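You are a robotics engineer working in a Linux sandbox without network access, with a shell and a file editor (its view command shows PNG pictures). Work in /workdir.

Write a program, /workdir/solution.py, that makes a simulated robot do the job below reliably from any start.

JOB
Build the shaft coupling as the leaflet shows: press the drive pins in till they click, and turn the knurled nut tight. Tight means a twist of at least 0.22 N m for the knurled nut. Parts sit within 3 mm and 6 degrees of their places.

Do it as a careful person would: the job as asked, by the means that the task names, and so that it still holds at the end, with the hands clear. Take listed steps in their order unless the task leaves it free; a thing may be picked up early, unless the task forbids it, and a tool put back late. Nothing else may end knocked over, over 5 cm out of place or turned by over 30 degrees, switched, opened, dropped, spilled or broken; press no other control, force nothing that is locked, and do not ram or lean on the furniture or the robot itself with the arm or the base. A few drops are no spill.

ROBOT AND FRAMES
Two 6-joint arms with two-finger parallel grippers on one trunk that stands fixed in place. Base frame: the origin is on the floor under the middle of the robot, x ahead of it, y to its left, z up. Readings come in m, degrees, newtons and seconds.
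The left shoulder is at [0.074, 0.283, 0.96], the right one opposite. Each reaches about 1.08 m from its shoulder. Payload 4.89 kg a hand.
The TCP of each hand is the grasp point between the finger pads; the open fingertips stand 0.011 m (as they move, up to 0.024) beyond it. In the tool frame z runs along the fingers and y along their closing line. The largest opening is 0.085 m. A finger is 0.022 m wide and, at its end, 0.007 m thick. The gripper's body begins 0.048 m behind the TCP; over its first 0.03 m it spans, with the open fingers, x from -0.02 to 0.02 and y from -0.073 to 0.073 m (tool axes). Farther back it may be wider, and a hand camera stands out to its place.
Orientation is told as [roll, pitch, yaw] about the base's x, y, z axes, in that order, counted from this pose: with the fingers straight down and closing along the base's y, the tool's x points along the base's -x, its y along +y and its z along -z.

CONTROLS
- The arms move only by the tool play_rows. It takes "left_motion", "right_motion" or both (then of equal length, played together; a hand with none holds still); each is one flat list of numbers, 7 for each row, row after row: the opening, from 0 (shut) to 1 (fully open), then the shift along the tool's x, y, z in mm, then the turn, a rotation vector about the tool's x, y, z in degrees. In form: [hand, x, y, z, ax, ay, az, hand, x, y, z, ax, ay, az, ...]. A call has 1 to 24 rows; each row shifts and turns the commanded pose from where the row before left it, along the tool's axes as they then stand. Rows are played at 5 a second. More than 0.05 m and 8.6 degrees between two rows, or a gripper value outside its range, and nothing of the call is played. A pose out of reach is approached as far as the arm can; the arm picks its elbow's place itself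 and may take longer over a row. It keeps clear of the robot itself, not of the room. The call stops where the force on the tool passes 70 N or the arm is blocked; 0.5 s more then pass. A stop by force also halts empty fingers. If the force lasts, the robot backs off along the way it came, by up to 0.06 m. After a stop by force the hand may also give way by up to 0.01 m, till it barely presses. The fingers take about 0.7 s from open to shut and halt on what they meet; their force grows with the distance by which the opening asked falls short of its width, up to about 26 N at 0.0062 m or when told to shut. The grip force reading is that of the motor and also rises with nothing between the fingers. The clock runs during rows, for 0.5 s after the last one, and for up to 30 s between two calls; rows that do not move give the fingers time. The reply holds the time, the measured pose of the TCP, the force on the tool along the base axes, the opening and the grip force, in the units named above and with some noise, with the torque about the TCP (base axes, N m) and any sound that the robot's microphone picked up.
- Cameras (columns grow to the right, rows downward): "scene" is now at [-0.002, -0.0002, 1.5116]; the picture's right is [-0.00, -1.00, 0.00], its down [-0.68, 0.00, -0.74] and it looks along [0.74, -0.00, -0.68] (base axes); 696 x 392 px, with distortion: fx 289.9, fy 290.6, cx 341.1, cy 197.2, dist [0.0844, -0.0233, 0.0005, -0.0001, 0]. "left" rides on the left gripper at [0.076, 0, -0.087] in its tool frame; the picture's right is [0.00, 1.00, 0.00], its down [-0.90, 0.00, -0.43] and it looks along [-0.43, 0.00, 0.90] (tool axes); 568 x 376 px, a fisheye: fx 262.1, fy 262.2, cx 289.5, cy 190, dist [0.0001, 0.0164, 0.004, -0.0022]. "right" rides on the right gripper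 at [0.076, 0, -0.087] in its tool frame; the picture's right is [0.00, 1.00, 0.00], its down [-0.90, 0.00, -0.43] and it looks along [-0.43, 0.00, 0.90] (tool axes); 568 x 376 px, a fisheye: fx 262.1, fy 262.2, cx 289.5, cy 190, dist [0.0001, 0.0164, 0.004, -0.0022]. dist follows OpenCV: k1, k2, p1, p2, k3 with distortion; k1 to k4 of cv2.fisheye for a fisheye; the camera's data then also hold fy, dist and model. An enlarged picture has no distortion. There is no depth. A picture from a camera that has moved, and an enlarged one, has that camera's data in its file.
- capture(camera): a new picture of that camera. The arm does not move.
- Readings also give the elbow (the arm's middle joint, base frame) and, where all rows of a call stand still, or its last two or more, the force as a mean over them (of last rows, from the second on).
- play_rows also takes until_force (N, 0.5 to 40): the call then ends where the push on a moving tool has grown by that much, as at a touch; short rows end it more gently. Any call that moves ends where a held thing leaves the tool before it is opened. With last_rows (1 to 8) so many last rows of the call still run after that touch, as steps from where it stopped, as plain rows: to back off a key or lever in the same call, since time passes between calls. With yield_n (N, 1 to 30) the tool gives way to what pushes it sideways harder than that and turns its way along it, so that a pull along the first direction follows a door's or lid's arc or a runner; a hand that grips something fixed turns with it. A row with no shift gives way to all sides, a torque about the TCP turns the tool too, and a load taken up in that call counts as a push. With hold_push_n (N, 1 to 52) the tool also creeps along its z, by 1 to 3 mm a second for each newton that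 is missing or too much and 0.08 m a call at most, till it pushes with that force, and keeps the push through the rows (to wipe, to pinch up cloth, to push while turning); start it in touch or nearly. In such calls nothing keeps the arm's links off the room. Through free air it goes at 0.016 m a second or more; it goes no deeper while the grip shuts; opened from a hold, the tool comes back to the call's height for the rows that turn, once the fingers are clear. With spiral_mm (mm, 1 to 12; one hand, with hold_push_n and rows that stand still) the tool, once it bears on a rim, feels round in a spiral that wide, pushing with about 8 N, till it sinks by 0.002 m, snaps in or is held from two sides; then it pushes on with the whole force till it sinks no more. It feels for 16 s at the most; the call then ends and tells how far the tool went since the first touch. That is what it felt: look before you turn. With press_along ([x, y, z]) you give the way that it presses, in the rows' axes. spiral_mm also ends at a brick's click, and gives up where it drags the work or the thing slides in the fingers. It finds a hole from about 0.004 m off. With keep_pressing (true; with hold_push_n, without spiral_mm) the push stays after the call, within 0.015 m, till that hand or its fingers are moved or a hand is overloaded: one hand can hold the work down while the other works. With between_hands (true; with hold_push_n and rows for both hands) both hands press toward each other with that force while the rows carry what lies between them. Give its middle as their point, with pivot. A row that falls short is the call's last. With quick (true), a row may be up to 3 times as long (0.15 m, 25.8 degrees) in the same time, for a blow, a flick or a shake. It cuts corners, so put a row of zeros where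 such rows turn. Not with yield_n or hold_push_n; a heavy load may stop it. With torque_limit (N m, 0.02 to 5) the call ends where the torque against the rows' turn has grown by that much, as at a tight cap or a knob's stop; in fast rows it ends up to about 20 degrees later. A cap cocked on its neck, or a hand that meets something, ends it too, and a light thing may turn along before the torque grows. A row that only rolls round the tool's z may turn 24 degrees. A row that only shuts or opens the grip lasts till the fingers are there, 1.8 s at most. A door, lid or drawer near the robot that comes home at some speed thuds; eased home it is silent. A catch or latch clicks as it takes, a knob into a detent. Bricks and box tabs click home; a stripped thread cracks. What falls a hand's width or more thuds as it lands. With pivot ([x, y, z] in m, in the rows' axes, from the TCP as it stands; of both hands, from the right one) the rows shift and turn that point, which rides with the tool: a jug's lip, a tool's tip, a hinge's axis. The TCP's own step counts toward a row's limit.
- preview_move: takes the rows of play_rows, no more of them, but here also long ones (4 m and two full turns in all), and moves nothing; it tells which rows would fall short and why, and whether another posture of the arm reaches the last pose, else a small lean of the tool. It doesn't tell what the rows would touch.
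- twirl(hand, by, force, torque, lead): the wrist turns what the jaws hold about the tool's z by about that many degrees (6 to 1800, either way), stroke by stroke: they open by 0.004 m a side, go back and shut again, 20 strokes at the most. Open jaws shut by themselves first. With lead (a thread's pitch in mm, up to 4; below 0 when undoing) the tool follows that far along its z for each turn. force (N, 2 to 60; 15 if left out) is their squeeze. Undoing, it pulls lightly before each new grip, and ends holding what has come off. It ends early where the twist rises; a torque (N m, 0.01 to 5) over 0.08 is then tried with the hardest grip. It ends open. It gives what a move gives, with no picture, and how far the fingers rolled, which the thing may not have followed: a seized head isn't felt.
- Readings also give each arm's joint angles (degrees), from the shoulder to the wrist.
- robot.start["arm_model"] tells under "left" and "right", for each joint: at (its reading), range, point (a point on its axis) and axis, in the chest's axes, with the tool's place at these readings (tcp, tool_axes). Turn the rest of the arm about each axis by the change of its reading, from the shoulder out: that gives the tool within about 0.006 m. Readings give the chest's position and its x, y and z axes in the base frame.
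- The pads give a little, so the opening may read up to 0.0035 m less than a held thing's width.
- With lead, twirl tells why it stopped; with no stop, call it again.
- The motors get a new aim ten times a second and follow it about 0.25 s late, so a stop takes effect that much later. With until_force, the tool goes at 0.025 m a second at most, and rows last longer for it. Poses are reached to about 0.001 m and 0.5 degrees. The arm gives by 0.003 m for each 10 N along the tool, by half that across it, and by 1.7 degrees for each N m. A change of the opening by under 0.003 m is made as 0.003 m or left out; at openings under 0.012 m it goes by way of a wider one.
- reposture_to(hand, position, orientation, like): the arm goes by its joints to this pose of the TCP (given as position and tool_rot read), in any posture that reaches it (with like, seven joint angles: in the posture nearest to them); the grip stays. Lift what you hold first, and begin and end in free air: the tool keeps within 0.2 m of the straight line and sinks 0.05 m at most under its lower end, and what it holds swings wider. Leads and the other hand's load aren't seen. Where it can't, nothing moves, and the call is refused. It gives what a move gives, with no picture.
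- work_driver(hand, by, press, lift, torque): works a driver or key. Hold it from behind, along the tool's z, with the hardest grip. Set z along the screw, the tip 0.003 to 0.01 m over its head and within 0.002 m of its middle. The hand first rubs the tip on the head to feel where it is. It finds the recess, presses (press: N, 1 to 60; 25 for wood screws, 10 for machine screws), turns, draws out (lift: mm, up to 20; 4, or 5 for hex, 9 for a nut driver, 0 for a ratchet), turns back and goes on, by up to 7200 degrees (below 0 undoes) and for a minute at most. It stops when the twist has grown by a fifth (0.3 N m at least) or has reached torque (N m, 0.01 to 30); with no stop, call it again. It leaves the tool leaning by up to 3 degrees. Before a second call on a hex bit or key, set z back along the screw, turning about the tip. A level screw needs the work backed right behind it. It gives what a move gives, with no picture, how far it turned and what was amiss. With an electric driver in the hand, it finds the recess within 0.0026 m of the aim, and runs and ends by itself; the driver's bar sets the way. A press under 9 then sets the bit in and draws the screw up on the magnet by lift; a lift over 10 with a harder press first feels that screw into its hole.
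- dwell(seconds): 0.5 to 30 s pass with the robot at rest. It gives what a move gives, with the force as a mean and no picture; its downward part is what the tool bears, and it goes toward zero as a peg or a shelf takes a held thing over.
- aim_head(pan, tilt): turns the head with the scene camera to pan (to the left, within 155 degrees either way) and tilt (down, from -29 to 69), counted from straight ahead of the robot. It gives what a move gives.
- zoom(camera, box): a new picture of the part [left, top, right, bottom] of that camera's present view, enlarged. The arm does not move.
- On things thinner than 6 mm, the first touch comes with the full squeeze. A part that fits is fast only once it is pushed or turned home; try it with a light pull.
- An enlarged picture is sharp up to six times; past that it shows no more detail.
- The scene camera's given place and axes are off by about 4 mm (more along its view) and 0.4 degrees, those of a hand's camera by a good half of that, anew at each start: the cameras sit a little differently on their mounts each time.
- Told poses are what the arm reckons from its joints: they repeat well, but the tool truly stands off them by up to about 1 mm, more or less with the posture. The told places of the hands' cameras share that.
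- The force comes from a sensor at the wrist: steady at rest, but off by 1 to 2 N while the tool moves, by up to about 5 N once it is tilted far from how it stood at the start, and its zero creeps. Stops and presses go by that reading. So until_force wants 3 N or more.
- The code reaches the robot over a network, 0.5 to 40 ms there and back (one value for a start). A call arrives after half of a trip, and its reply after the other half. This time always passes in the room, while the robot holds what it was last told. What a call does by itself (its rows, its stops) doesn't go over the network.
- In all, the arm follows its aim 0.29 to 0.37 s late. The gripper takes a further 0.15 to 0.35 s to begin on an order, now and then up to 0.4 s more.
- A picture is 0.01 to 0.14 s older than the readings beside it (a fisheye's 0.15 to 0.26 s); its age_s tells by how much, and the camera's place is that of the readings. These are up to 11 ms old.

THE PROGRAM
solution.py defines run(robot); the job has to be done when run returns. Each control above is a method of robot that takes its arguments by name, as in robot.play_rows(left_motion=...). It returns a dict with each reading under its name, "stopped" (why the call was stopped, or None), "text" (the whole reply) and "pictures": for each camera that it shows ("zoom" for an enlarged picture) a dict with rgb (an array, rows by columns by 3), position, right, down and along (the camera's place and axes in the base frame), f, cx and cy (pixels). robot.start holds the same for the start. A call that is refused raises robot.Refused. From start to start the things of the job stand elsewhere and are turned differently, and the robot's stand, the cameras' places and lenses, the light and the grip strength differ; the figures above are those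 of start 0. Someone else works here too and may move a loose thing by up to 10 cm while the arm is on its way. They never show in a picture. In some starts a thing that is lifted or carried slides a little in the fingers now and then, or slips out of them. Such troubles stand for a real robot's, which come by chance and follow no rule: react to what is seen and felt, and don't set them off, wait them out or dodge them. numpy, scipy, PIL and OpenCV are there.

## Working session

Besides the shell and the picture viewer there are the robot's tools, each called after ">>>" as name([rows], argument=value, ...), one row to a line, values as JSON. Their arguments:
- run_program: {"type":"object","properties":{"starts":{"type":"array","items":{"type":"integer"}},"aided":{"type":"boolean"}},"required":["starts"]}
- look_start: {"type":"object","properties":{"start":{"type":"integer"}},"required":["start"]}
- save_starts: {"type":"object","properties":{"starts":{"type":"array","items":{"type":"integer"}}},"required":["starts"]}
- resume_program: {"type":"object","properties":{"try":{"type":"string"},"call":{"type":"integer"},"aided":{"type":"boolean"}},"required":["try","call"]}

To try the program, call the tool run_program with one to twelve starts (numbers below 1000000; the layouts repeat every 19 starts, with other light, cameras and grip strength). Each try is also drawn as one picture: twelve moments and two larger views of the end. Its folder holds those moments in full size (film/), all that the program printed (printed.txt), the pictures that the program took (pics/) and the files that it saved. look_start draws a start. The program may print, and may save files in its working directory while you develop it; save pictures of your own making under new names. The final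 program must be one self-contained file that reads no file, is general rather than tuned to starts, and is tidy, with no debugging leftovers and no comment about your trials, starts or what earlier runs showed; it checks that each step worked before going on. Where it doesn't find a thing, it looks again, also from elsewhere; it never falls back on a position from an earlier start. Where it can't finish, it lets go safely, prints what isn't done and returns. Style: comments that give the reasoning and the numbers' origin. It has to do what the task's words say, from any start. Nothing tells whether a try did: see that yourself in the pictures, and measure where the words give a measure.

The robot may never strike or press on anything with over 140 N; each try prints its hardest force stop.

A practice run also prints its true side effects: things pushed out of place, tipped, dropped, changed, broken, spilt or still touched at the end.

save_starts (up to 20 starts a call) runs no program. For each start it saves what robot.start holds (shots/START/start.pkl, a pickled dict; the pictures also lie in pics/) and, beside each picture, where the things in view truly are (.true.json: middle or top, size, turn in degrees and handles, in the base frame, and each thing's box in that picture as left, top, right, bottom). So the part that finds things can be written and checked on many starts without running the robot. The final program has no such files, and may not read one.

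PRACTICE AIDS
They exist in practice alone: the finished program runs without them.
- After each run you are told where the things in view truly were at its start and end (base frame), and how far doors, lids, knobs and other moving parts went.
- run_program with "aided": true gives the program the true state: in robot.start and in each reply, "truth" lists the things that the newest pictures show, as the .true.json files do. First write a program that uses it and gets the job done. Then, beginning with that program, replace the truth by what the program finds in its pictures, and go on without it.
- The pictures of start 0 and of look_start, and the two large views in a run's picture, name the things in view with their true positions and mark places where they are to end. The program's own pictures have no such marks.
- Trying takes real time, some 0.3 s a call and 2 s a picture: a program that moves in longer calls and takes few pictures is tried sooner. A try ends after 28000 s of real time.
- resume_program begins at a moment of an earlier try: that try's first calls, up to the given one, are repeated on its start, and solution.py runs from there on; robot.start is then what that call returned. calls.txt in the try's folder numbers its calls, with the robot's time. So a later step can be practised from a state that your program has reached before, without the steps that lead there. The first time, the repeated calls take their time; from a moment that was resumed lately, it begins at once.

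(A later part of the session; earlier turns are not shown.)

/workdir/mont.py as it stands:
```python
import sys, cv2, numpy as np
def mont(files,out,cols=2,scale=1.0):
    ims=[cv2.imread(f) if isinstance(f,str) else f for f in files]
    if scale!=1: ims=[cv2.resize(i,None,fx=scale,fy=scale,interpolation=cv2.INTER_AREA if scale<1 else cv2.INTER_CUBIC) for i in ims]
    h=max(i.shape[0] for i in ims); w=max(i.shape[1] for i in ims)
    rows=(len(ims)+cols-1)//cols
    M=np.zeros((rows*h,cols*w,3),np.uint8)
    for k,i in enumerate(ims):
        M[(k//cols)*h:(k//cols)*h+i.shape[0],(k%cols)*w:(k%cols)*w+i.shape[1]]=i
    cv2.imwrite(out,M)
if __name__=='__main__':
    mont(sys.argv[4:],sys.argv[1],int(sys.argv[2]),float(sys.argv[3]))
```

>>> run_program(starts=[300,301,302,303,304,305,306,307,308,309,310,311])

```text
start 300: the program ran to its end; ended at 940 s after 417 calls; force stops 0; side effects: none; picture: runs/024_start300/film.png
truly, at the start (base frame, m): rubber bush middle [0.677, 0.11, 0.751], turned 140.0 degrees; rubber bush middle [0.699, 0.171, 0.751], turned 19.0 degrees; rubber bush middle [0.802, 0.234, 0.751], turned 4.0 degrees; rubber bush middle [0.953, 0.113, 0.751], turned -143.0 degrees; rubber bush middle [1.083, 0.21, 0.751], turned 157.0 degrees; rubber bush middle [1.042, 0.155, 0.751], turned 87.0 degrees; spacer ring middle [0.733, -0.313, 0.745], turned 104.0 degrees; hub flange middle [0.885, -0.362, 0.758], turned 127.0 degrees; collared bush middle [0.956, -0.112, 0.759], turned 76.0 degrees; thick washer middle [0.754, -0.429, 0.744], turned 66.0 degrees; drive pin middle [0.753, 0.23, 0.76], turned 139.0 degrees; drive pin middle [0.785, 0.147, 0.76], turned 65.0 degrees; drive pin middle [0.806, -0.14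, 0.748], turned -9.0 degrees; drive pin middle [0.798, 0.304, 0.76], turned -88.0 degrees; drive pin middle [0.834, 0.358, 0.76], turned -89.0 degrees; drive pin middle [0.714, 0.419, 0.76], turned 55.0 degrees
truly, at the end (base frame, m): rubber bush middle [0.868, -0.022, 0.777], turned 170.0 degrees; rubber bush middle [0.829, -0.044, 0.777], turned 35.0 degrees; rubber bush middle [0.869, 0.022, 0.777], turned -10.0 degrees; rubber bush middle [0.792, 0.022, 0.777], turned -145.0 degrees; rubber bush middle [0.831, 0.044, 0.777], turned 127.0 degrees; rubber bush middle [0.792, -0.021, 0.777], turned 125.0 degrees; spacer ring middle [0.83, 0.0, 0.767], turned 135.0 degrees; hub flange middle [0.83, 0.0, 0.79], turned 147.0 degrees; collared bush middle [0.83, 0.0, 0.797], turned 90.0 degrees; thick washer middle [0.83, 0.0, 0.82], turned 95.0 degrees; drive pin middle [0.868, 0.022, 0.77], turned 94.0 degrees; drive pin middle [0.868, -0.022, 0.77], turned 141.0 degrees; drive pin middle [0.792, 0.022, 0.77], turned 100.0 degrees; drive pin middle [0.83, -0.044, 0.77], turned -88.0 degrees; drive pin middle [0.792, -0.022, 0.77], turned -163.0 degrees; drive pin middle [0.83, 0.044, 0.77], turned 10.0 degrees
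The coupling is built, and its nut has been turned to 0.33 N m.

start 301: the program ran to its end; ended at 835 s after 384 calls; force stops 0; side effects: none; picture: runs/024_start301/film.png
truly, at the start (base frame, m): rubber bush middle [0.726, 0.357, 0.751], turned -33.0 degrees; rubber bush middle [0.666, 0.175, 0.751], turned -28.0 degrees; rubber bush middle [0.648, 0.004, 0.751], turned -44.0 degrees; rubber bush middle [0.651, 0.355, 0.751], turned 66.0 degrees; rubber bush middle [0.652, 0.055, 0.751], turned -97.0 degrees; rubber bush middle [0.926, 0.118, 0.751], turned -154.0 degrees; spacer ring middle [0.716, -0.217, 0.745], turned 112.0 degrees; hub flange middle [0.868, -0.262, 0.758], turned 78.0 degrees; collared bush middle [0.634, -0.066, 0.759], turned -170.0 degrees; thick washer middle [0.735, -0.286, 0.744], turned 56.0 degrees; drive pin middle [0.919, 0.228, 0.76], turned 99.0 degrees; drive pin middle [0.943, 0.075, 0.76], turned 155.0 degrees; drive pin middle [0.844, -0.091, 0.764], turned 25.0 degrees; drive pin middle [0.82, 0.376, 0.76], turned -174.0 degrees; drive pin middle [0.725, 0.217, 0.76], turned -30.0 degrees; drive pin middle [0.799, 0.155, 0.76], turned 6.0 degrees
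truly, at the end (base frame, m): rubber bush middle [0.818, -0.022, 0.777], turned -61.0 degrees; rubber bush middle [0.78, 0.044, 0.777], turned -31.0 degrees; rubber bush middle [0.819, 0.022, 0.777], turned -45.0 degrees; rubber bush middle [0.742, -0.022, 0.777], turned 113.0 degrees; rubber bush middle [0.78, -0.044, 0.777], turned -107.0 degrees; rubber bush middle [0.742, 0.022, 0.777], turned -153.0 degrees; spacer ring middle [0.78, 0.0, 0.767], turned 159.0 degrees; hub flange middle [0.78, 0.0, 0.79], turned 89.0 degrees; collared bush middle [0.78, 0.0, 0.797], turned -170.0 degrees; thick washer middle [0.78, 0.0, 0.82], turned 70.0 degrees; drive pin middle [0.78, -0.044, 0.77], turned 54.0 degrees; drive pin middle [0.78, 0.044, 0.77], turned 155.0 degrees; drive pin middle [0.818, -0.022, 0.77], turned 100.0 degrees; drive pin middle [0.742, 0.022, 0.77], turned 156.0 degrees; drive pin middle [0.742, -0.022, 0.77], turned -105.0 degrees; drive pin middle [0.818, 0.022, 0.77], turned -9.0 degrees
The coupling is built, and its nut has been turned to 0.33 N m.

start 302: the program ran to its end; ended at 941 s after 435 calls; force stops 0; side effects: none; picture: runs/024_start302/film.png
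truly, at the start (base frame, m): rubber bush middle [0.672, 0.096, 0.751], turned -62.0 degrees; rubber bush middle [0.748, 0.251, 0.751], turned -11.0 degrees; rubber bush middle [0.968, -0.001, 0.751], turned -149.0 degrees; rubber bush middle [0.737, 0.11, 0.751], turned 17.0 degrees; rubber bush middle [0.683, 0.013, 0.751], turned 106.0 degrees; rubber bush middle [1.007, 0.055, 0.751], turned -176.0 degrees; spacer ring middle [0.791, -0.418, 0.745], turned -20.0 degrees; hub flange middle [0.84, -0.25, 0.758], turned -30.0 degrees; collared bush middle [0.702, -0.171, 0.759], turned 118.0 degrees; thick washer middle [0.744, -0.485, 0.744], turned -74.0 degrees; drive pin middle [0.875, 0.079, 0.76], turned 30.0 degrees; drive pin middle [1.079, 0.241, 0.76], turned -86.0 degrees; drive pin middle [0.712, 0.165, 0.76], turned 132.0 degrees; drive pin middle [0.788, 0.074, 0.76], turned 167.0 degrees; drive pin middle [0.706, 0.323, 0.76], turned 113.0 degrees; drive pin middle [0.775, -0.138, 0.764], turned 56.0 degrees
truly, at the end (base frame, m): rubber bush middle [0.868, -0.072, 0.777], turned -46.0 degrees; rubber bush middle [0.792, -0.072, 0.777], turned -55.0 degrees; rubber bush middle [0.831, -0.006, 0.777], turned 138.0 degrees; rubber bush middle [0.83, -0.094, 0.777], turned 27.0 degrees; rubber bush middle [0.868, -0.029, 0.777], turned -31.0 degrees; rubber bush middle [0.792, -0.028, 0.777], turned -169.0 degrees; spacer ring middle [0.83, -0.05, 0.767], turned -7.0 degrees; hub flange middle [0.83, -0.05, 0.79], turned -31.0 degrees; collared bush middle [0.83, -0.05, 0.797], turned 118.0 degrees; thick washer middle [0.83, -0.05, 0.82], turned -46.0 degrees; drive pin middle [0.868, -0.029, 0.77], turned -1.0 degrees; drive pin middle [0.792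, -0.028, 0.77], turned -132.0 degrees; drive pin middle [0.792, -0.072, 0.77], turned 72.0 degrees; drive pin middle [0.83, -0.094, 0.77], turned -180.0 degrees; drive pin middle [0.83, -0.006, 0.77], turned 83.0 degrees; drive pin middle [0.868, -0.073, 0.77], turned 24.0 degrees
The coupling is built, and its nut has been turned to 0.33 N m.

start 303: the program ran to its end; ended at 959 s after 449 calls; force stops 0; side effects: none; picture: runs/024_start303/film.png
truly, at the start (base frame, m): rubber bush middle [0.687, 0.273, 0.751], turned -63.0 degrees; rubber bush middle [0.883, 0.381, 0.751], turned -60.0 degrees; rubber bush middle [0.683, 0.063, 0.751], turned 125.0 degrees; rubber bush middle [0.68, 0.154, 0.751], turned -92.0 degrees; rubber bush middle [0.777, 0.341, 0.751], turned -1.0 degrees; rubber bush middle [1.004, 0.277, 0.751], turned 15.0 degrees; spacer ring middle [0.823, -0.465, 0.745], turned 134.0 degrees; hub flange middle [0.855, -0.34, 0.758], turned 89.0 degrees; collared bush middle [0.684, -0.25, 0.759], turned 130.0 degrees; thick washer middle [0.876, -0.212, 0.744], turned 107.0 degrees; drive pin middle [0.903, 0.037, 0.764], turned 67.0 degrees; drive pin middle [0.768, 0.124, 0.76], turned 17.0 degrees; drive pin middle [0.948, -0.02, 0.76], turned -153.0 degrees; drive pin middle [0.711, 0.229, 0.76], turned -43.0 degrees; drive pin middle [0.85, 0.087, 0.747], turned -179.0 degrees; drive pin middle [0.755, 0.265, 0.76], turned -42.0 degrees
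truly, at the end (base frame, m): rubber bush middle [0.868, -0.028, 0.777], turned -99.0 degrees; rubber bush middle [0.792, -0.028, 0.777], turned -88.0 degrees; rubber bush middle [0.868, -0.072, 0.777], turned 105.0 degrees; rubber bush middle [0.83, -0.094, 0.777], turned -61.0 degrees; rubber bush middle [0.792, -0.072, 0.777], turned 15.0 degrees; rubber bush middle [0.83, -0.006, 0.777], turned -23.0 degrees; spacer ring middle [0.83, -0.05, 0.767], turned 177.0 degrees; hub flange middle [0.83, -0.05, 0.79], turned 89.0 degrees; collared bush middle [0.83, -0.05, 0.797], turned 143.0 degrees; thick washer middle [0.83, -0.051, 0.82], turned 122.0 degrees; drive pin middle [0.792, -0.072, 0.77], turned 97.0 degrees; drive pin middle [0.868, -0.072, 0.77], turned -72.0 degrees; drive pin middle [0.83, -0.006, 0.77], turned -168.0 degrees; drive pin middle [0.83, -0.094, 0.77], turned -29.0 degrees; drive pin middle [0.792, -0.028, 0.77], turned 117.0 degrees; drive pin middle [0.868, -0.028, 0.77], turned -59.0 degrees
The coupling is built, and its nut has been turned to 0.33 N m.

start 304: the program ran to its end; ended at 929 s after 460 calls; force stops 0; side effects: none; picture: runs/024_start304/film.png
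truly, at the start (base frame, m): rubber bush middle [0.708, 0.232, 0.751], turned -13.0 degrees; rubber bush middle [0.882, 0.471, 0.751], turned 100.0 degrees; rubber bush middle [0.793, 0.24, 0.751], turned -136.0 degrees; rubber bush middle [0.905, 0.402, 0.751], turned -100.0 degrees; rubber bush middle [0.684, 0.124, 0.751], turned -50.0 degrees; rubber bush middle [0.926, 0.176, 0.751], turned -110.0 degrees; spacer ring middle [0.695, -0.272, 0.745], turned 81.0 degrees; hub flange middle [0.827, -0.13, 0.758], turned 56.0 degrees; collared bush middle [0.912, -0.392, 0.759], turned 72.0 degrees; thick washer middle [0.823, -0.253, 0.744], turned -12.0 degrees; drive pin middle [0.748, 0.258, 0.76], turned 146.0 degrees; drive pin middle [1.0, 0.255, 0.76], turned 68.0 degrees; drive pin middle [0.982, -0.002, 0.76], turned -76.0 degrees; drive pin middle [0.782, 0.191, 0.76], turned -46.0 degrees; drive pin middle [0.976, 0.175, 0.76], turned 54.0 degrees; drive pin middle [0.675, 0.361, 0.76], turned -145.0 degrees
truly, at the end (base frame, m): rubber bush middle [0.792, 0.028, 0.777], turned -61.0 degrees; rubber bush middle [0.792, 0.072, 0.777], turned 67.0 degrees; rubber bush middle [0.83, 0.094, 0.777], turned 158.0 degrees; rubber bush middle [0.83, 0.006, 0.777], turned -147.0 degrees; rubber bush middle [0.868, 0.028, 0.777], turned -72.0 degrees; rubber bush middle [0.868, 0.072, 0.777], turned -16.0 degrees; spacer ring middle [0.83, 0.05, 0.767], turned 128.0 degrees; hub flange middle [0.83, 0.05, 0.79], turned 30.0 degrees; collared bush middle [0.83, 0.05, 0.797], turned 101.0 degrees; thick washer middle [0.831, 0.05, 0.82], turned 2.0 degrees; drive pin middle [0.868, 0.072, 0.77], turned 71.0 degrees; drive pin middle [0.792, 0.072, 0.77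], turned 54.0 degrees; drive pin middle [0.83, 0.006, 0.77], turned -76.0 degrees; drive pin middle [0.868, 0.028, 0.77], turned 44.0 degrees; drive pin middle [0.792, 0.028, 0.77], turned 55.0 degrees; drive pin middle [0.83, 0.094, 0.77], turned 125.0 degrees
The coupling is built, and its nut has been turned to 0.33 N m.

start 305: the program ran to its end; ended at 894 s after 398 calls; force stops 0; side effects: none; picture: runs/024_start305/film.png
truly, at the start (base frame, m): rubber bush middle [0.943, 0.178, 0.751], turned -158.0 degrees; rubber bush middle [0.648, -0.066, 0.751], turned -146.0 degrees; rubber bush middle [0.953, 0.044, 0.751], turned -54.0 degrees; rubber bush middle [0.642, 0.053, 0.751], turned 122.0 degrees; rubber bush middle [0.622, 0.223, 0.751], turned 119.0 degrees; rubber bush middle [0.727, 0.395, 0.751], turned -37.0 degrees; spacer ring middle [0.843, -0.323, 0.745], turned -91.0 degrees; hub flange middle [0.849, -0.205, 0.758], turned -21.0 degrees; collared bush middle [0.742, -0.418, 0.759], turned -158.0 degrees; thick washer middle [0.721, -0.257, 0.744], turned 48.0 degrees; drive pin middle [0.882, 0.132, 0.76], turned -134.0 degrees; drive pin middle [0.715, 0.09, 0.764], turned 13.0 degrees; drive pin middle [0.916, -0.041, 0.76], turned -143.0 degrees; drive pin middle [0.89, 0.068, 0.76], turned -128.0 degrees; drive pin middle [0.79, 0.429, 0.76], turned -141.0 degrees; drive pin middle [0.697, 0.254, 0.76], turned 94.0 degrees
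truly, at the end (base frame, m): rubber bush middle [0.818, -0.022, 0.777], turned 172.0 degrees; rubber bush middle [0.78, -0.044, 0.777], turned -158.0 degrees; rubber bush middle [0.742, 0.022, 0.777], turned -53.0 degrees; rubber bush middle [0.78, 0.044, 0.777], turned 94.0 degrees; rubber bush middle [0.742, -0.022, 0.777], turned 152.0 degrees; rubber bush middle [0.818, 0.022, 0.777], turned -40.0 degrees; spacer ring middle [0.78, 0.0, 0.767], turned -45.0 degrees; hub flange middle [0.781, 0.0, 0.79], turned -30.0 degrees; collared bush middle [0.78, 0.0, 0.797], turned -128.0 degrees; thick washer middle [0.78, 0.0, 0.82], turned 62.0 degrees; drive pin middle [0.742, 0.022, 0.77], turned -104.0 degrees; drive pin middle [0.818, -0.022, 0.77], turned 12.0 degrees; drive pin middle [0.742, -0.022, 0.77], turned -143.0 degrees; drive pin middle [0.818, 0.022, 0.77], turned -69.0 degrees; drive pin middle [0.78, -0.044, 0.77], turned 173.0 degrees; drive pin middle [0.78, 0.044, 0.77], turned 79.0 degrees
The coupling is built, and its nut has been turned to 0.33 N m.

start 306: the program ran to its end; ended at 903 s after 427 calls; force stops 0; side effects: none; picture: runs/024_start306/film.png
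truly, at the start (base frame, m): rubber bush middle [0.674, 0.058, 0.751], turned -47.0 degrees; rubber bush middle [0.991, 0.139, 0.751], turned -115.0 degrees; rubber bush middle [0.737, 0.077, 0.751], turned -88.0 degrees; rubber bush middle [0.809, 0.259, 0.751], turned -140.0 degrees; rubber bush middle [0.91, -0.108, 0.751], turned 87.0 degrees; rubber bush middle [0.912, 0.099, 0.751], turned 141.0 degrees; spacer ring middle [0.846, -0.425, 0.745], turned -58.0 degrees; hub flange middle [0.876, -0.275, 0.758], turned -99.0 degrees; collared bush middle [0.62, -0.136, 0.759], turned 57.0 degrees; thick washer middle [0.717, -0.363, 0.744], turned -26.0 degrees; drive pin middle [0.617, -0.069, 0.76], turned -82.0 degrees; drive pin middle [0.865, 0.253, 0.76], turned 107.0 degrees; drive pin middle [0.687, -0.217, 0.76], turned 60.0 degrees; drive pin middle [0.662, 0.242, 0.76], turned 71.0 degrees; drive pin middle [0.936, -0.005, 0.76], turned -24.0 degrees; drive pin middle [0.667, 0.337, 0.76], turned -112.0 degrees
truly, at the end (base frame, m): rubber bush middle [0.818, -0.122, 0.777], turned -121.0 degrees; rubber bush middle [0.742, -0.122, 0.777], turned -130.0 degrees; rubber bush middle [0.818, -0.078, 0.777], turned -145.0 degrees; rubber bush middle [0.742, -0.078, 0.777], turned 154.0 degrees; rubber bush middle [0.78, -0.144, 0.777], turned 148.0 degrees; rubber bush middle [0.78, -0.056, 0.777], turned 48.0 degrees; spacer ring middle [0.78, -0.1, 0.767], turned -57.0 degrees; hub flange middle [0.78, -0.099, 0.79], turned -91.0 degrees; collared bush middle [0.78, -0.1, 0.797], turned 56.0 degrees; thick washer middle [0.781, -0.1, 0.82], turned -12.0 degrees; drive pin middle [0.78, -0.144, 0.77], turned -67.0 degrees; drive pin middle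 [0.78, -0.056, 0.77], turned 62.0 degrees; drive pin middle [0.818, -0.122, 0.77], turned 120.0 degrees; drive pin middle [0.818, -0.078, 0.77], turned -5.0 degrees; drive pin middle [0.742, -0.122, 0.77], turned -24.0 degrees; drive pin middle [0.742, -0.078, 0.77], turned -128.0 degrees
The coupling is built, and its nut has been turned to 0.33 N m.

start 307: the program ran to its end; ended at 982 s after 455 calls; force stops 0; side effects: none; picture: runs/024_start307/film.png
truly, at the start (base frame, m): rubber bush middle [0.688, 0.102, 0.751], turned 64.0 degrees; rubber bush middle [0.637, 0.031, 0.751], turned 65.0 degrees; rubber bush middle [0.881, 0.083, 0.751], turned -39.0 degrees; rubber bush middle [0.881, -0.03, 0.751], turned -155.0 degrees; rubber bush middle [0.642, -0.014, 0.751], turned 63.0 degrees; rubber bush middle [0.961, -0.111, 0.751], turned -150.0 degrees; spacer ring middle [0.73, -0.208, 0.745], turned 27.0 degrees; hub flange middle [0.874, -0.245, 0.758], turned -4.0 degrees; collared bush middle [0.746, -0.309, 0.759], turned -57.0 degrees; thick washer middle [0.667, -0.277, 0.744], turned 163.0 degrees; drive pin middle [0.93, -0.02, 0.76], turned -137.0 degrees; drive pin middle [0.913, 0.02, 0.748], turned 89.0 degrees; drive pin middle [0.956, 0.195, 0.76], turned 170.0 degrees; drive pin middle [0.914, 0.265, 0.76], turned -3.0 degrees; drive pin middle [0.779, 0.095, 0.747], turned 160.0 degrees; drive pin middle [0.743, 0.297, 0.76], turned 174.0 degrees
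truly, at the end (base frame, m): rubber bush middle [0.78, -0.006, 0.777], turned 48.0 degrees; rubber bush middle [0.818, -0.028, 0.777], turned 29.0 degrees; rubber bush middle [0.742, -0.072, 0.777], turned -95.0 degrees; rubber bush middle [0.742, -0.028, 0.777], turned 174.0 degrees; rubber bush middle [0.818, -0.072, 0.777], turned 114.0 degrees; rubber bush middle [0.78, -0.094, 0.777], turned -151.0 degrees; spacer ring middle [0.78, -0.05, 0.767], turned -4.0 degrees; hub flange middle [0.78, -0.05, 0.79], turned 30.0 degrees; collared bush middle [0.78, -0.05, 0.797], turned -42.0 degrees; thick washer middle [0.78, -0.05, 0.82], turned 179.0 degrees; drive pin middle [0.742, -0.072, 0.77], turned -138.0 degrees; drive pin middle [0.742, -0.028, 0.77], turned 57.0 degrees; drive pin middle [0.818, -0.028, 0.77], turned 80.0 degrees; drive pin middle [0.818, -0.072, 0.77], turned 29.0 degrees; drive pin middle [0.78, -0.006, 0.77], turned 39.0 degrees; drive pin middle [0.78, -0.094, 0.77], turned 158.0 degrees
The coupling is built, and its nut has been turned to 0.33 N m.

start 308: the program ran to its end; ended at 1008 s after 455 calls; force stops 0; side effects: none; picture: runs/024_start308/film.png
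truly, at the start (base frame, m): rubber bush middle [0.926, 0.232, 0.751], turned 95.0 degrees; rubber bush middle [0.638, -0.046, 0.751], turned 137.0 degrees; rubber bush middle [0.618, 0.191, 0.751], turned 121.0 degrees; rubber bush middle [0.907, 0.138, 0.751], turned 137.0 degrees; rubber bush middle [0.822, 0.359, 0.751], turned -73.0 degrees; rubber bush middle [0.644, 0.371, 0.751], turned 136.0 degrees; spacer ring middle [0.659, -0.188, 0.745], turned -171.0 degrees; hub flange middle [0.862, -0.267, 0.758], turned 161.0 degrees; collared bush middle [0.827, -0.123, 0.759], turned -178.0 degrees; thick washer middle [0.643, -0.343, 0.744], turned 14.0 degrees; drive pin middle [0.878, 0.397, 0.76], turned -12.0 degrees; drive pin middle [0.708, 0.22, 0.76], turned 59.0 degrees; drive pin middle [0.939, 0.067, 0.76], turned 156.0 degrees; drive pin middle [0.931, -0.113, 0.76], turned 147.0 degrees; drive pin middle [0.95, 0.024, 0.76], turned -33.0 degrees; drive pin middle [0.731, 0.292, 0.76], turned 8.0 degrees
truly, at the end (base frame, m): rubber bush middle [0.78, 0.044, 0.777], turned 128.0 degrees; rubber bush middle [0.818, -0.022, 0.777], turned 154.0 degrees; rubber bush middle [0.78, -0.044, 0.777], turned 84.0 degrees; rubber bush middle [0.742, 0.022, 0.777], turned 143.0 degrees; rubber bush middle [0.742, -0.022, 0.777], turned -106.0 degrees; rubber bush middle [0.818, 0.022, 0.777], turned 104.0 degrees; spacer ring middle [0.78, 0.0, 0.767], turned -158.0 degrees; hub flange middle [0.78, 0.0, 0.79], turned -150.0 degrees; collared bush middle [0.78, 0.0, 0.797], turned -166.0 degrees; thick washer middle [0.78, 0.0, 0.82], turned 44.0 degrees; drive pin middle [0.742, 0.022, 0.77], turned -34.0 degrees; drive pin middle [0.818, 0.022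, 0.77], turned 104.0 degrees; drive pin middle [0.78, 0.044, 0.77], turned 156.0 degrees; drive pin middle [0.742, -0.022, 0.77], turned 163.0 degrees; drive pin middle [0.78, -0.044, 0.77], turned -32.0 degrees; drive pin middle [0.818, -0.022, 0.77], turned -7.0 degrees
The coupling is built, and its nut has been turned to 0.33 N m.

start 309: the program ran to its end; ended at 917 s after 416 calls; force stops 0; side effects: none; picture: runs/024_start309/film.png
truly, at the start (base frame, m): rubber bush middle [0.621, 0.007, 0.751], turned -76.0 degrees; rubber bush middle [0.62, 0.057, 0.751], turned -73.0 degrees; rubber bush middle [0.911, -0.046, 0.751], turned -106.0 degrees; rubber bush middle [0.815, 0.183, 0.751], turned 101.0 degrees; rubber bush middle [0.736, 0.322, 0.751], turned 130.0 degrees; rubber bush middle [0.932, 0.166, 0.751], turned -67.0 degrees; spacer ring middle [0.819, -0.368, 0.745], turned -157.0 degrees; hub flange middle [0.792, -0.188, 0.758], turned -108.0 degrees; collared bush middle [0.65, -0.252, 0.759], turned -53.0 degrees; thick washer middle [0.669, -0.331, 0.744], turned 92.0 degrees; drive pin middle [0.601, 0.184, 0.76], turned 88.0 degrees; drive pin middle [0.935, 0.1, 0.76], turned 46.0 degrees; drive pin middle [0.64, 0.232, 0.76], turned -91.0 degrees; drive pin middle [0.645, 0.429, 0.76], turned -165.0 degrees; drive pin middle [0.669, 0.022, 0.76], turned -82.0 degrees; drive pin middle [0.643, 0.379, 0.76], turned 162.0 degrees
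truly, at the end (base frame, m): rubber bush middle [0.818, 0.072, 0.777], turned -70.0 degrees; rubber bush middle [0.742, 0.028, 0.777], turned -61.0 degrees; rubber bush middle [0.78, 0.006, 0.777], turned -91.0 degrees; rubber bush middle [0.78, 0.094, 0.777], turned 52.0 degrees; rubber bush middle [0.742, 0.072, 0.777], turned 119.0 degrees; rubber bush middle [0.818, 0.028, 0.777], turned -52.0 degrees; spacer ring middle [0.78, 0.05, 0.767], turned -106.0 degrees; hub flange middle [0.78, 0.05, 0.79], turned -91.0 degrees; collared bush middle [0.78, 0.05, 0.797], turned -36.0 degrees; thick washer middle [0.78, 0.049, 0.82], turned 122.0 degrees; drive pin middle [0.78, 0.094, 0.77], turned 133.0 degrees; drive pin middle [0.742, 0.072, 0.77], turned 45.0 degrees; drive pin middle [0.742, 0.028, 0.77], turned -106.0 degrees; drive pin middle [0.818, 0.028, 0.77], turned 165.0 degrees; drive pin middle [0.78, 0.006, 0.77], turned -67.0 degrees; drive pin middle [0.818, 0.072, 0.77], turned 178.0 degrees
The coupling is built, and its nut has been turned to 0.33 N m.

start 310: the program ran to its end; ended at 910 s after 406 calls; force stops 0; side effects: none; picture: runs/024_start310/film.png
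truly, at the start (base frame, m): rubber bush middle [0.859, 0.454, 0.751], turned -87.0 degrees; rubber bush middle [0.731, 0.017, 0.751], turned 134.0 degrees; rubber bush middle [1.024, 0.055, 0.751], turned 167.0 degrees; rubber bush middle [0.941, 0.411, 0.751], turned -101.0 degrees; rubber bush middle [0.717, 0.08, 0.751], turned -97.0 degrees; rubber bush middle [0.729, 0.261, 0.751], turned 159.0 degrees; spacer ring middle [0.893, -0.273, 0.745], turned 72.0 degrees; hub flange middle [0.918, -0.157, 0.758], turned -101.0 degrees; collared bush middle [0.758, -0.074, 0.759], turned 179.0 degrees; thick washer middle [0.748, -0.324, 0.744], turned -178.0 degrees; drive pin middle [1.031, -0.026, 0.76], turned 132.0 degrees; drive pin middle [0.901, 0.422, 0.76], turned 3.0 degrees; drive pin middle [1.028, 0.307, 0.76], turned -154.0 degrees; drive pin middle [0.774, 0.207, 0.76], turned 40.0 degrees; drive pin middle [0.72, 0.158, 0.76], turned 21.0 degrees; drive pin middle [0.737, 0.351, 0.76], turned -146.0 degrees
truly, at the end (base frame, m): rubber bush middle [0.842, 0.028, 0.777], turned -76.0 degrees; rubber bush middle [0.918, 0.028, 0.777], turned 89.0 degrees; rubber bush middle [0.842, 0.072, 0.777], turned 172.0 degrees; rubber bush middle [0.88, 0.094, 0.777], turned -82.0 degrees; rubber bush middle [0.918, 0.072, 0.777], turned 172.0 degrees; rubber bush middle [0.88, 0.006, 0.777], turned 173.0 degrees; spacer ring middle [0.88, 0.05, 0.767], turned 78.0 degrees; hub flange middle [0.88, 0.05, 0.79], turned -90.0 degrees; collared bush middle [0.88, 0.05, 0.797], turned -166.0 degrees; thick washer middle [0.88, 0.05, 0.82], turned -163.0 degrees; drive pin middle [0.842, 0.028, 0.77], turned 177.0 degrees; drive pin middle [0.88, 0.094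, 0.77], turned -71.0 degrees; drive pin middle [0.842, 0.072, 0.77], turned -171.0 degrees; drive pin middle [0.918, 0.072, 0.77], turned 115.0 degrees; drive pin middle [0.918, 0.028, 0.77], turned -8.0 degrees; drive pin middle [0.88, 0.006, 0.77], turned -161.0 degrees
The coupling is built, and its nut has been turned to 0.33 N m.

start 311: the program ran to its end; ended at 997 s after 440 calls; force stops 0; side effects: none; picture: runs/024_start311/film.png
truly, at the start (base frame, m): rubber bush middle [0.592, 0.111, 0.751], turned -92.0 degrees; rubber bush middle [0.648, 0.063, 0.751], turned -56.0 degrees; rubber bush middle [0.702, 0.089, 0.751], turned 11.0 degrees; rubber bush middle [0.707, 0.163, 0.751], turned 75.0 degrees; rubber bush middle [0.958, -0.051, 0.751], turned 142.0 degrees; rubber bush middle [0.84, 0.359, 0.751], turned 11.0 degrees; spacer ring middle [0.614, -0.147, 0.745], turned 114.0 degrees; hub flange middle [0.891, -0.237, 0.758], turned -166.0 degrees; collared bush middle [0.661, -0.212, 0.759], turned 18.0 degrees; thick washer middle [0.644, -0.469, 0.744], turned -6.0 degrees; drive pin middle [0.829, 0.097, 0.76], turned -53.0 degrees; drive pin middle [0.747, 0.294, 0.76], turned -91.0 degrees; drive pin middle [0.62, 0.244, 0.76], turned 165.0 degrees; drive pin middle [0.914, 0.155, 0.76], turned 60.0 degrees; drive pin middle [0.744, 0.092, 0.76], turned -122.0 degrees; drive pin middle [0.956, 0.238, 0.76], turned -81.0 degrees
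truly, at the end (base frame, m): rubber bush middle [0.78, -0.094, 0.777], turned -52.0 degrees; rubber bush middle [0.818, -0.072, 0.777], turned -160.0 degrees; rubber bush middle [0.818, -0.028, 0.777], turned 84.0 degrees; rubber bush middle [0.78, -0.006, 0.777], turned 3.0 degrees; rubber bush middle [0.742, -0.072, 0.777], turned 158.0 degrees; rubber bush middle [0.742, -0.028, 0.777], turned -14.0 degrees; spacer ring middle [0.78, -0.05, 0.767], turned 110.0 degrees; hub flange middle [0.78, -0.05, 0.79], turned -150.0 degrees; collared bush middle [0.78, -0.05, 0.797], turned 29.0 degrees; thick washer middle [0.78, -0.05, 0.82], turned 23.0 degrees; drive pin middle [0.78, -0.094, 0.77], turned -23.0 degrees; drive pin middle [0.78, -0.006, 0.77], turned -121.0 degrees; drive pin middle [0.742, -0.028, 0.77], turned 180.0 degrees; drive pin middle [0.818, -0.028, 0.77], turned 61.0 degrees; drive pin middle [0.818, -0.072, 0.77], turned 178.0 degrees; drive pin middle [0.742, -0.072, 0.77], turned -54.0 degrees
The coupling is built, and its nut has been turned to 0.33 N m.
```

```bash
cd /workdir; cp solution.py tmp/solution_024.py; python3 dev/summary.py 24 > tmp/s24.txt; cut -c1-150 tmp/s24.txt; python3 mont.py tmp/m.png 4 0.7 $(for d in runs/024_start*; do ls $d/v*_inspect.jpg | tail -1; done)
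```

```text
##### 024_start300 layout 15 [414 930s The coupling is built, and its nut has been turned to 0.33 N m.
     [40 80s] scene [6, 6, 1, 1, 1, 1, 1] [('drive pin',  ([ 0.809, -0.141, 0.748]),  ([ 0.07, -0.99, -0.09]))] strange []
   [40 80s] == drive pin right tilt 30 cost 4.2 [ 0.809 -0.141 
     [43 93s] sight known 0.33 [ 0.808 -0.14 0.748] [-0.02 -1. -0.09]
     [43 93s] sight resting 0.33 [ 0.808 -0.14 0.748] [-0.02 -1. -0.09]
     [43 93s] sight any 0.29 [ 0.808 -0.139 0.746] [-0.03 -0.99 -0.12]
     [43 93s] no plan after sight
     [43 93s] == drive pin right tilt -50 cost 5.7 [ 0.808 -0.14 0.748] 
     [157 301s] == rubber bush left tilt -40 cost 6.0 [1.084 0.208 0.751] 
   [338 608s] == hub flange right tilt 0 cost 1.6 [ 0.884 -0.36
     [340 614s] not there
   [341 614s] == hub flange right tilt 0 cost 1.6 [ 0.863 -0.42
     [356 662s] pressed 10 True -13.0 [3.1 0.6 4.8] 
##### 024_start301 layout 16 [381 826s The coupling is built, and its nut has been turned to 0.33 N m.
   [319 563s] == collared bush right tilt 0 cost 1.9 [ 0.633 -0
     [324 575s] BAD GRIP
   [326 578s] == collared bush right tilt 0 cost 1.9 [ 0.634 -0
     [329 583s] not there
##### 024_start302 layout 17 [432 932s The coupling is built, and its nut has been turned to 0.33 N m.
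     [49 88s] stock 0.50 0.50 [0.0001 0. 0. ] [0. 0. 0.4]
     [49 88s] == drive pin left tilt -40 cost 5.9 [1.082 0.241 0.761] 
     [69 126s] inspect 0.80 [ 0.1 0. -1.5]
   [164 290s] == rubber bush left tilt 30 cost 4.6 [1.009 0.054
     [190 337s] * play_rows stopped in row 6 (left hand): the held thing left the tool;  [] []
     [191 337s] held 0.87 [-0.2 0.1 -0.3] [-0.2 -7. 0.1]
     [195 342s] inspect 0.82 [-0. -0. 13.5]
     [195 342s] TAMP
   [285 488s] == rubber bush right tilt 0 cost 1.2 [0.671 0.095
     [287 494s] not there
##### 024_start303 layout 18 [446 949s The coupling is built, and its nut has been turned to 0.33 N m.
     [40 79s] scene [6, 6, 1, 1, 1, 1, 1] [('drive pin',  ([0.852, 0.086, 0.747]),  ([-0.02, 1. , -0.09]))] strange []
     [40 79s] == drive pin left tilt -60 cost 7.2 [0.852 0.086 0.747] 
     [57 117s] pressed 22 False -9.1 [ 3.5 1.4 15.4] 
     [61 122s] TAMP
     [65 133s] * play_rows ['heard: snap'] []
   [68 136s] == drive pin left tilt 30 cost 2.8 [ 0.949 -0.021 
     [77 152s] held 0.61 [ 1.3 -0.3 2.4] [ 0.1 -0.2 -0.1]
     [384 684s] == knurled nut right tilt 20 cost 2.7 [ 0.996 -0.24 0.748] SPOT [ 0.79 -0.26 0.74]
     [389 696s] BAD GRIP
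     [391 699s] == knurled nut right tilt 20 cost 2.4 [ 0.997 -0.24 0.749] SPOT [ 0.79 -0.26 0.74]
     [394 703s] not there
     [395 703s] == knurled nut right tilt 10 cost 2.4 [ 0.968 -0.166 0.748] SPOT [ 0.79 -0.245 0.74 ]
     [405 718s] * play_rows stopped in row 6 (right hand): the held thing left the tool;  [] []
     [405 718s] LOST at [ 0.855 -0.216 0.806]
     [410 726s] around [0, 0, 0, 0, 0, 0, 1] [('knurled nut',  ([ 0.894, -0.207, 0.757]),  ([-0.55, -0.84, 0. ]))] strange [ ([0.76, 0. , 0.75])]
     [410 726s] == knurled nut right tilt 30 cost 4.2 [ 0.894 -0.207 0.757] SPOT [ 0.79 -0.245 0.74 ]
##### 024_start304 layout 0 [457 920s The coupling is built, and its nut has been turned to 0.33 N m.
   [210 357s] == rubber bush left tilt 0 cost 0.8 [0.792 0.24  
     [243 402s] inspect 0.72 [ 0.1 0.1 10. ]
     [243 402s] TAMP
   [250 412s] == rubber bush left tilt 0 cost 1.0 [0.708 0.233 
     [278 451s] inspect 0.78 [-0.2 0. 10.7]
     [278 451s] TAMP
   [312 501s] == rubber bush left tilt 0 cost 1.8 [0.682 0.125 
     [340 543s] * play_rows stopped in row 7 (left hand): the held thing left the tool;  [] []
     [341 543s] held 0.82 [ 0. 0.2 -1.3] [-0.1 -2.7 0. ]
     [418 689s] == knurled nut right tilt 20 cost 3.0 [ 0.964 -0.056 0.748] SPOT [0.745 0.235 0.74 ]
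##### 024_start305 layout 1 [395 884s The coupling is built, and its nut has been turned to 0.33 N m.
   [150 272s] == rubber bush left tilt 20 cost 2.7 [0.952 0.044
     [162 295s] held not seen 0.25
     [162 295s] LOST at [0.74 0.022 0.835]
     [177 312s] stock 0.44 0.44 [0.0003 0.0001 0. ] [ 0. 0. 60.6]
   [324 584s] == hub flange right tilt 0 cost 1.4 [ 0.852 -0.20
     [338 615s] pressed 10 True -12.9 [-0.4 -1. -0.6] 
##### 024_start306 layout 2 [424 894s The coupling is built, and its nut has been turned to 0.33 N m.
   [299 517s] == rubber bush right tilt 10 cost 1.9 [ 0.911 -0.
     [329 559s] * play_rows stopped in row 5 (right hand): the held thing left the tool;  [] []
     [330 559s] held 0.80 [-0.3 0. -1.7] [ 0.2 -5. -0. ]
##### 024_start307 layout 3 [452 972s The coupling is built, and its nut has been turned to 0.33 N m.
     [40 78s] scene [6, 6, 1, 1, 1, 1, 1] [('drive pin',  ([0.781, 0.096, 0.748]),  ([ 0.24, 0.97, -0.09])), ('drive pin',  ([0.917, 0.022, 0.748]),  
     [40 78s] == drive pin right tilt 125 cost 12.6 [0.917 0.022 0.748] SPOT [ 0.659 -0.193 0.75 ]
     [43 89s] sight known 0.31 [0.915 0.02 0.748] [ 1. 0.02 -0.09]
     [43 89s] sight resting 0.50 [0.915 0.02 0.748] [ 0.99 -0.05 -0.09]
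     [57 116s] == drive pin right tilt 60 cost 6.8 [ 0.64 -0.2 0.748] 
     [59 119s] sight known 0.40 [ 0.642 -0.198 0.748] [ 0.5 -0.86 -0.09]
     [59 119s] sight resting 0.40 [ 0.642 -0.198 0.748] [ 0.5 -0.86 -0.09]
     [59 119s] sight any 0.32 [ 0.642 -0.198 0.748] [ 0.5 -0.86 -0.09]
     [64 132s] * play_rows stopped in row 5 (right hand): the held thing left the tool;  [] []
     [64 132s] LOST at [ 0.653 -0.217 0.808]
     [69 140s] around [5, 6, 1, 1, 1, 2, 1] [('drive pin',  ([0.781, 0.096, 0.748]),  ([ 0.24, 0.97, -0.09])), ('thick washer',  ([ 0.646, -0.205, 0.7
     [78 146s] stock 0.45 0.45 [-0.0004 0.0002 0. ] [0. 0. 0.3]
     [78 146s] scene [6, 6, 1, 1, 1, 1, 1] [('drive pin',  ([0.781, 0.096, 0.748]),  ([ 0.23, 0.97, -0.09])), ('drive pin',  ([ 0.644, -0.208, 0.748])
     [78 146s] == drive pin right tilt 60 cost 7.3 [ 0.644 -0.208 0.748] 
     [80 154s] sight known 0.38 [ 0.647 -0.206 0.748] [ 0.51 -0.86 -0.09]
     [80 154s] sight resting 0.38 [ 0.647 -0.206 0.748] [ 0.51 -0.86 -0.09]
     [80 154s] sight any 0.27 [ 0.649 -0.204 0.748] [ 0.49 -0.87 -0.08]
     [87 173s] held 0.39 [-0.8 0.1 1.9] [-0.1 0. 0.1]
     [97 187s] == drive pin left tilt -60 cost 7.2 [0.781 0.096 0.748] 
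     [114 224s] pressed 22 False -11.9 [-9.2 2.3 18.8] 
     [118 229s] TAMP
     [122 238s] * play_rows ['heard: snap'] []
   [409 750s] == thick washer right tilt 0 cost 1.3 [ 0.665 -0.
     [418 767s] held 0.82 [-0.7 -0.5 2.9] [-0.1 -1.6 -0. ]
##### 024_start308 layout 4 [452 998s The coupling is built, and its nut has been turned to 0.33 N m.
   [222 410s] == rubber bush left tilt 0 cost 0.7 [0.62  0.192 
     [233 431s] held not seen 0.25
     [233 431s] LOST at [ 0.782 -0.042 0.832]
     [248 449s] stock 0.66 0.66 [-0.0012 -0.0008 0. ] [ 0. 0. -0.3]
   [248 449s] == rubber bush left tilt 0 cost 1.3 [0.681 0.2   
     [259 487s] * play_rows ['heard: thud'] []
     [260 487s] held not seen 0.25
     [260 487s] LOST at [ 0.781 -0.044 0.835]
     [276 506s] stock 0.66 0.66 [-0.0012 -0.0008 0. ] [ 0. 0. -0.3]
   [361 674s] == hub flange right tilt 0 cost 2.0 [ 0.861 -0.27
     [371 698s] * play_rows stopped in row 5 (right hand): the held thing left the tool;  [] []
     [371 698s] LOST at [ 0.862 -0.268 0.83 ]
   [376 707s] == hub flange right tilt 0 cost 1.4 [ 0.862 -0.26
     [385 724s] held 0.69 [ 0.3 -0.4 6.9] [-0.3 -0.2 -2.7]
##### 024_start309 layout 5 [413 906s The coupling is built, and its nut has been turned to 0.33 N m.
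   [304 531s] == spacer ring right tilt 0 cost 6.6 [ 0.818 -0.3
     [322 575s] inspect 0.47 [-0. 0. 1.5]
     [332 584s] stock 0.80 0.80 [0.0001 0.0001 0. ] [0. 0. 0.]
     [335 603s] find [0, 0, 0, 1, 1, 1, 1] [] strange []
##### 024_start310 layout 6 [404 903s The coupling is built, and its nut has been turned to 0.33 N m.
     [39 78s] == drive pin right tilt -40 cost 5.5 [ 1.027 -0.026 0.761] 
     [361 655s] == knurled nut right tilt 20 cost 2.5 [ 0.949 -0.336 0.749] SPOT [0.76 0.22 0.741]
   [379 690s] == knurled nut left tilt 0 cost 2.5 [0.76  0.22  
     [404 903s] * play_rows [] ['nd (1 is at the shoulder); short by 0.013 m and 0.0 degrees)']
##### 024_start311 layout 7 [437 988s The coupling is built, and its nut has been turned to 0.33 N m.
   [79 155s] == drive pin left tilt 10 cost 1.2 [0.951 0.235 0.
     [89 177s] held 0.69 [ 0.4 -0.1 2.5] [-0. -0.3 0. ]
   [98 189s] == drive pin left tilt 0 cost 1.0 [0.911 0.153 0.7
     [107 207s] held 0.71 [-0.2 0.2 5.1] [-0.5 0.1 -0. ]
   [214 390s] == rubber bush left tilt 0 cost 0.9 [0.706 0.16  
     [242 433s] * play_rows stopped in row 8 (left hand): the held thing left the tool;  [] []
     [243 433s] held 0.88 [ 0. -0.1 -2.5] [-0.4 -6.3 0. ]
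   [348 628s] == collared bush right tilt 0 cost 1.9 [ 0.663 -0
     [366 662s] inspect 0.87 [-0.2 0. 5.3]
     [376 670s] stock 0.70 0.70 [-0.0002 -0.0002 0. ] [0. 0. 0.2]
     [376 670s] scene [1, 0, 0, 0, 0, 1, 1] [('drive pin',  ([1.04 , 0.226, 0.747]),  ([-1. , -0.02, -0.09]))] strange [ ([0.77, 0.02, 0.75])]
     [379 692s] inspect 0.92 [-0.2 0.1 5.3]
     [379 692s] find [1, 0, 0, 0, 1, 1, 1] [('drive pin',  ([1.04 , 0.226, 0.747]),  ([-1. , -0.02, -0.09])), ('collared bush',  ([ 0.78 , -0.051, 0.8
```

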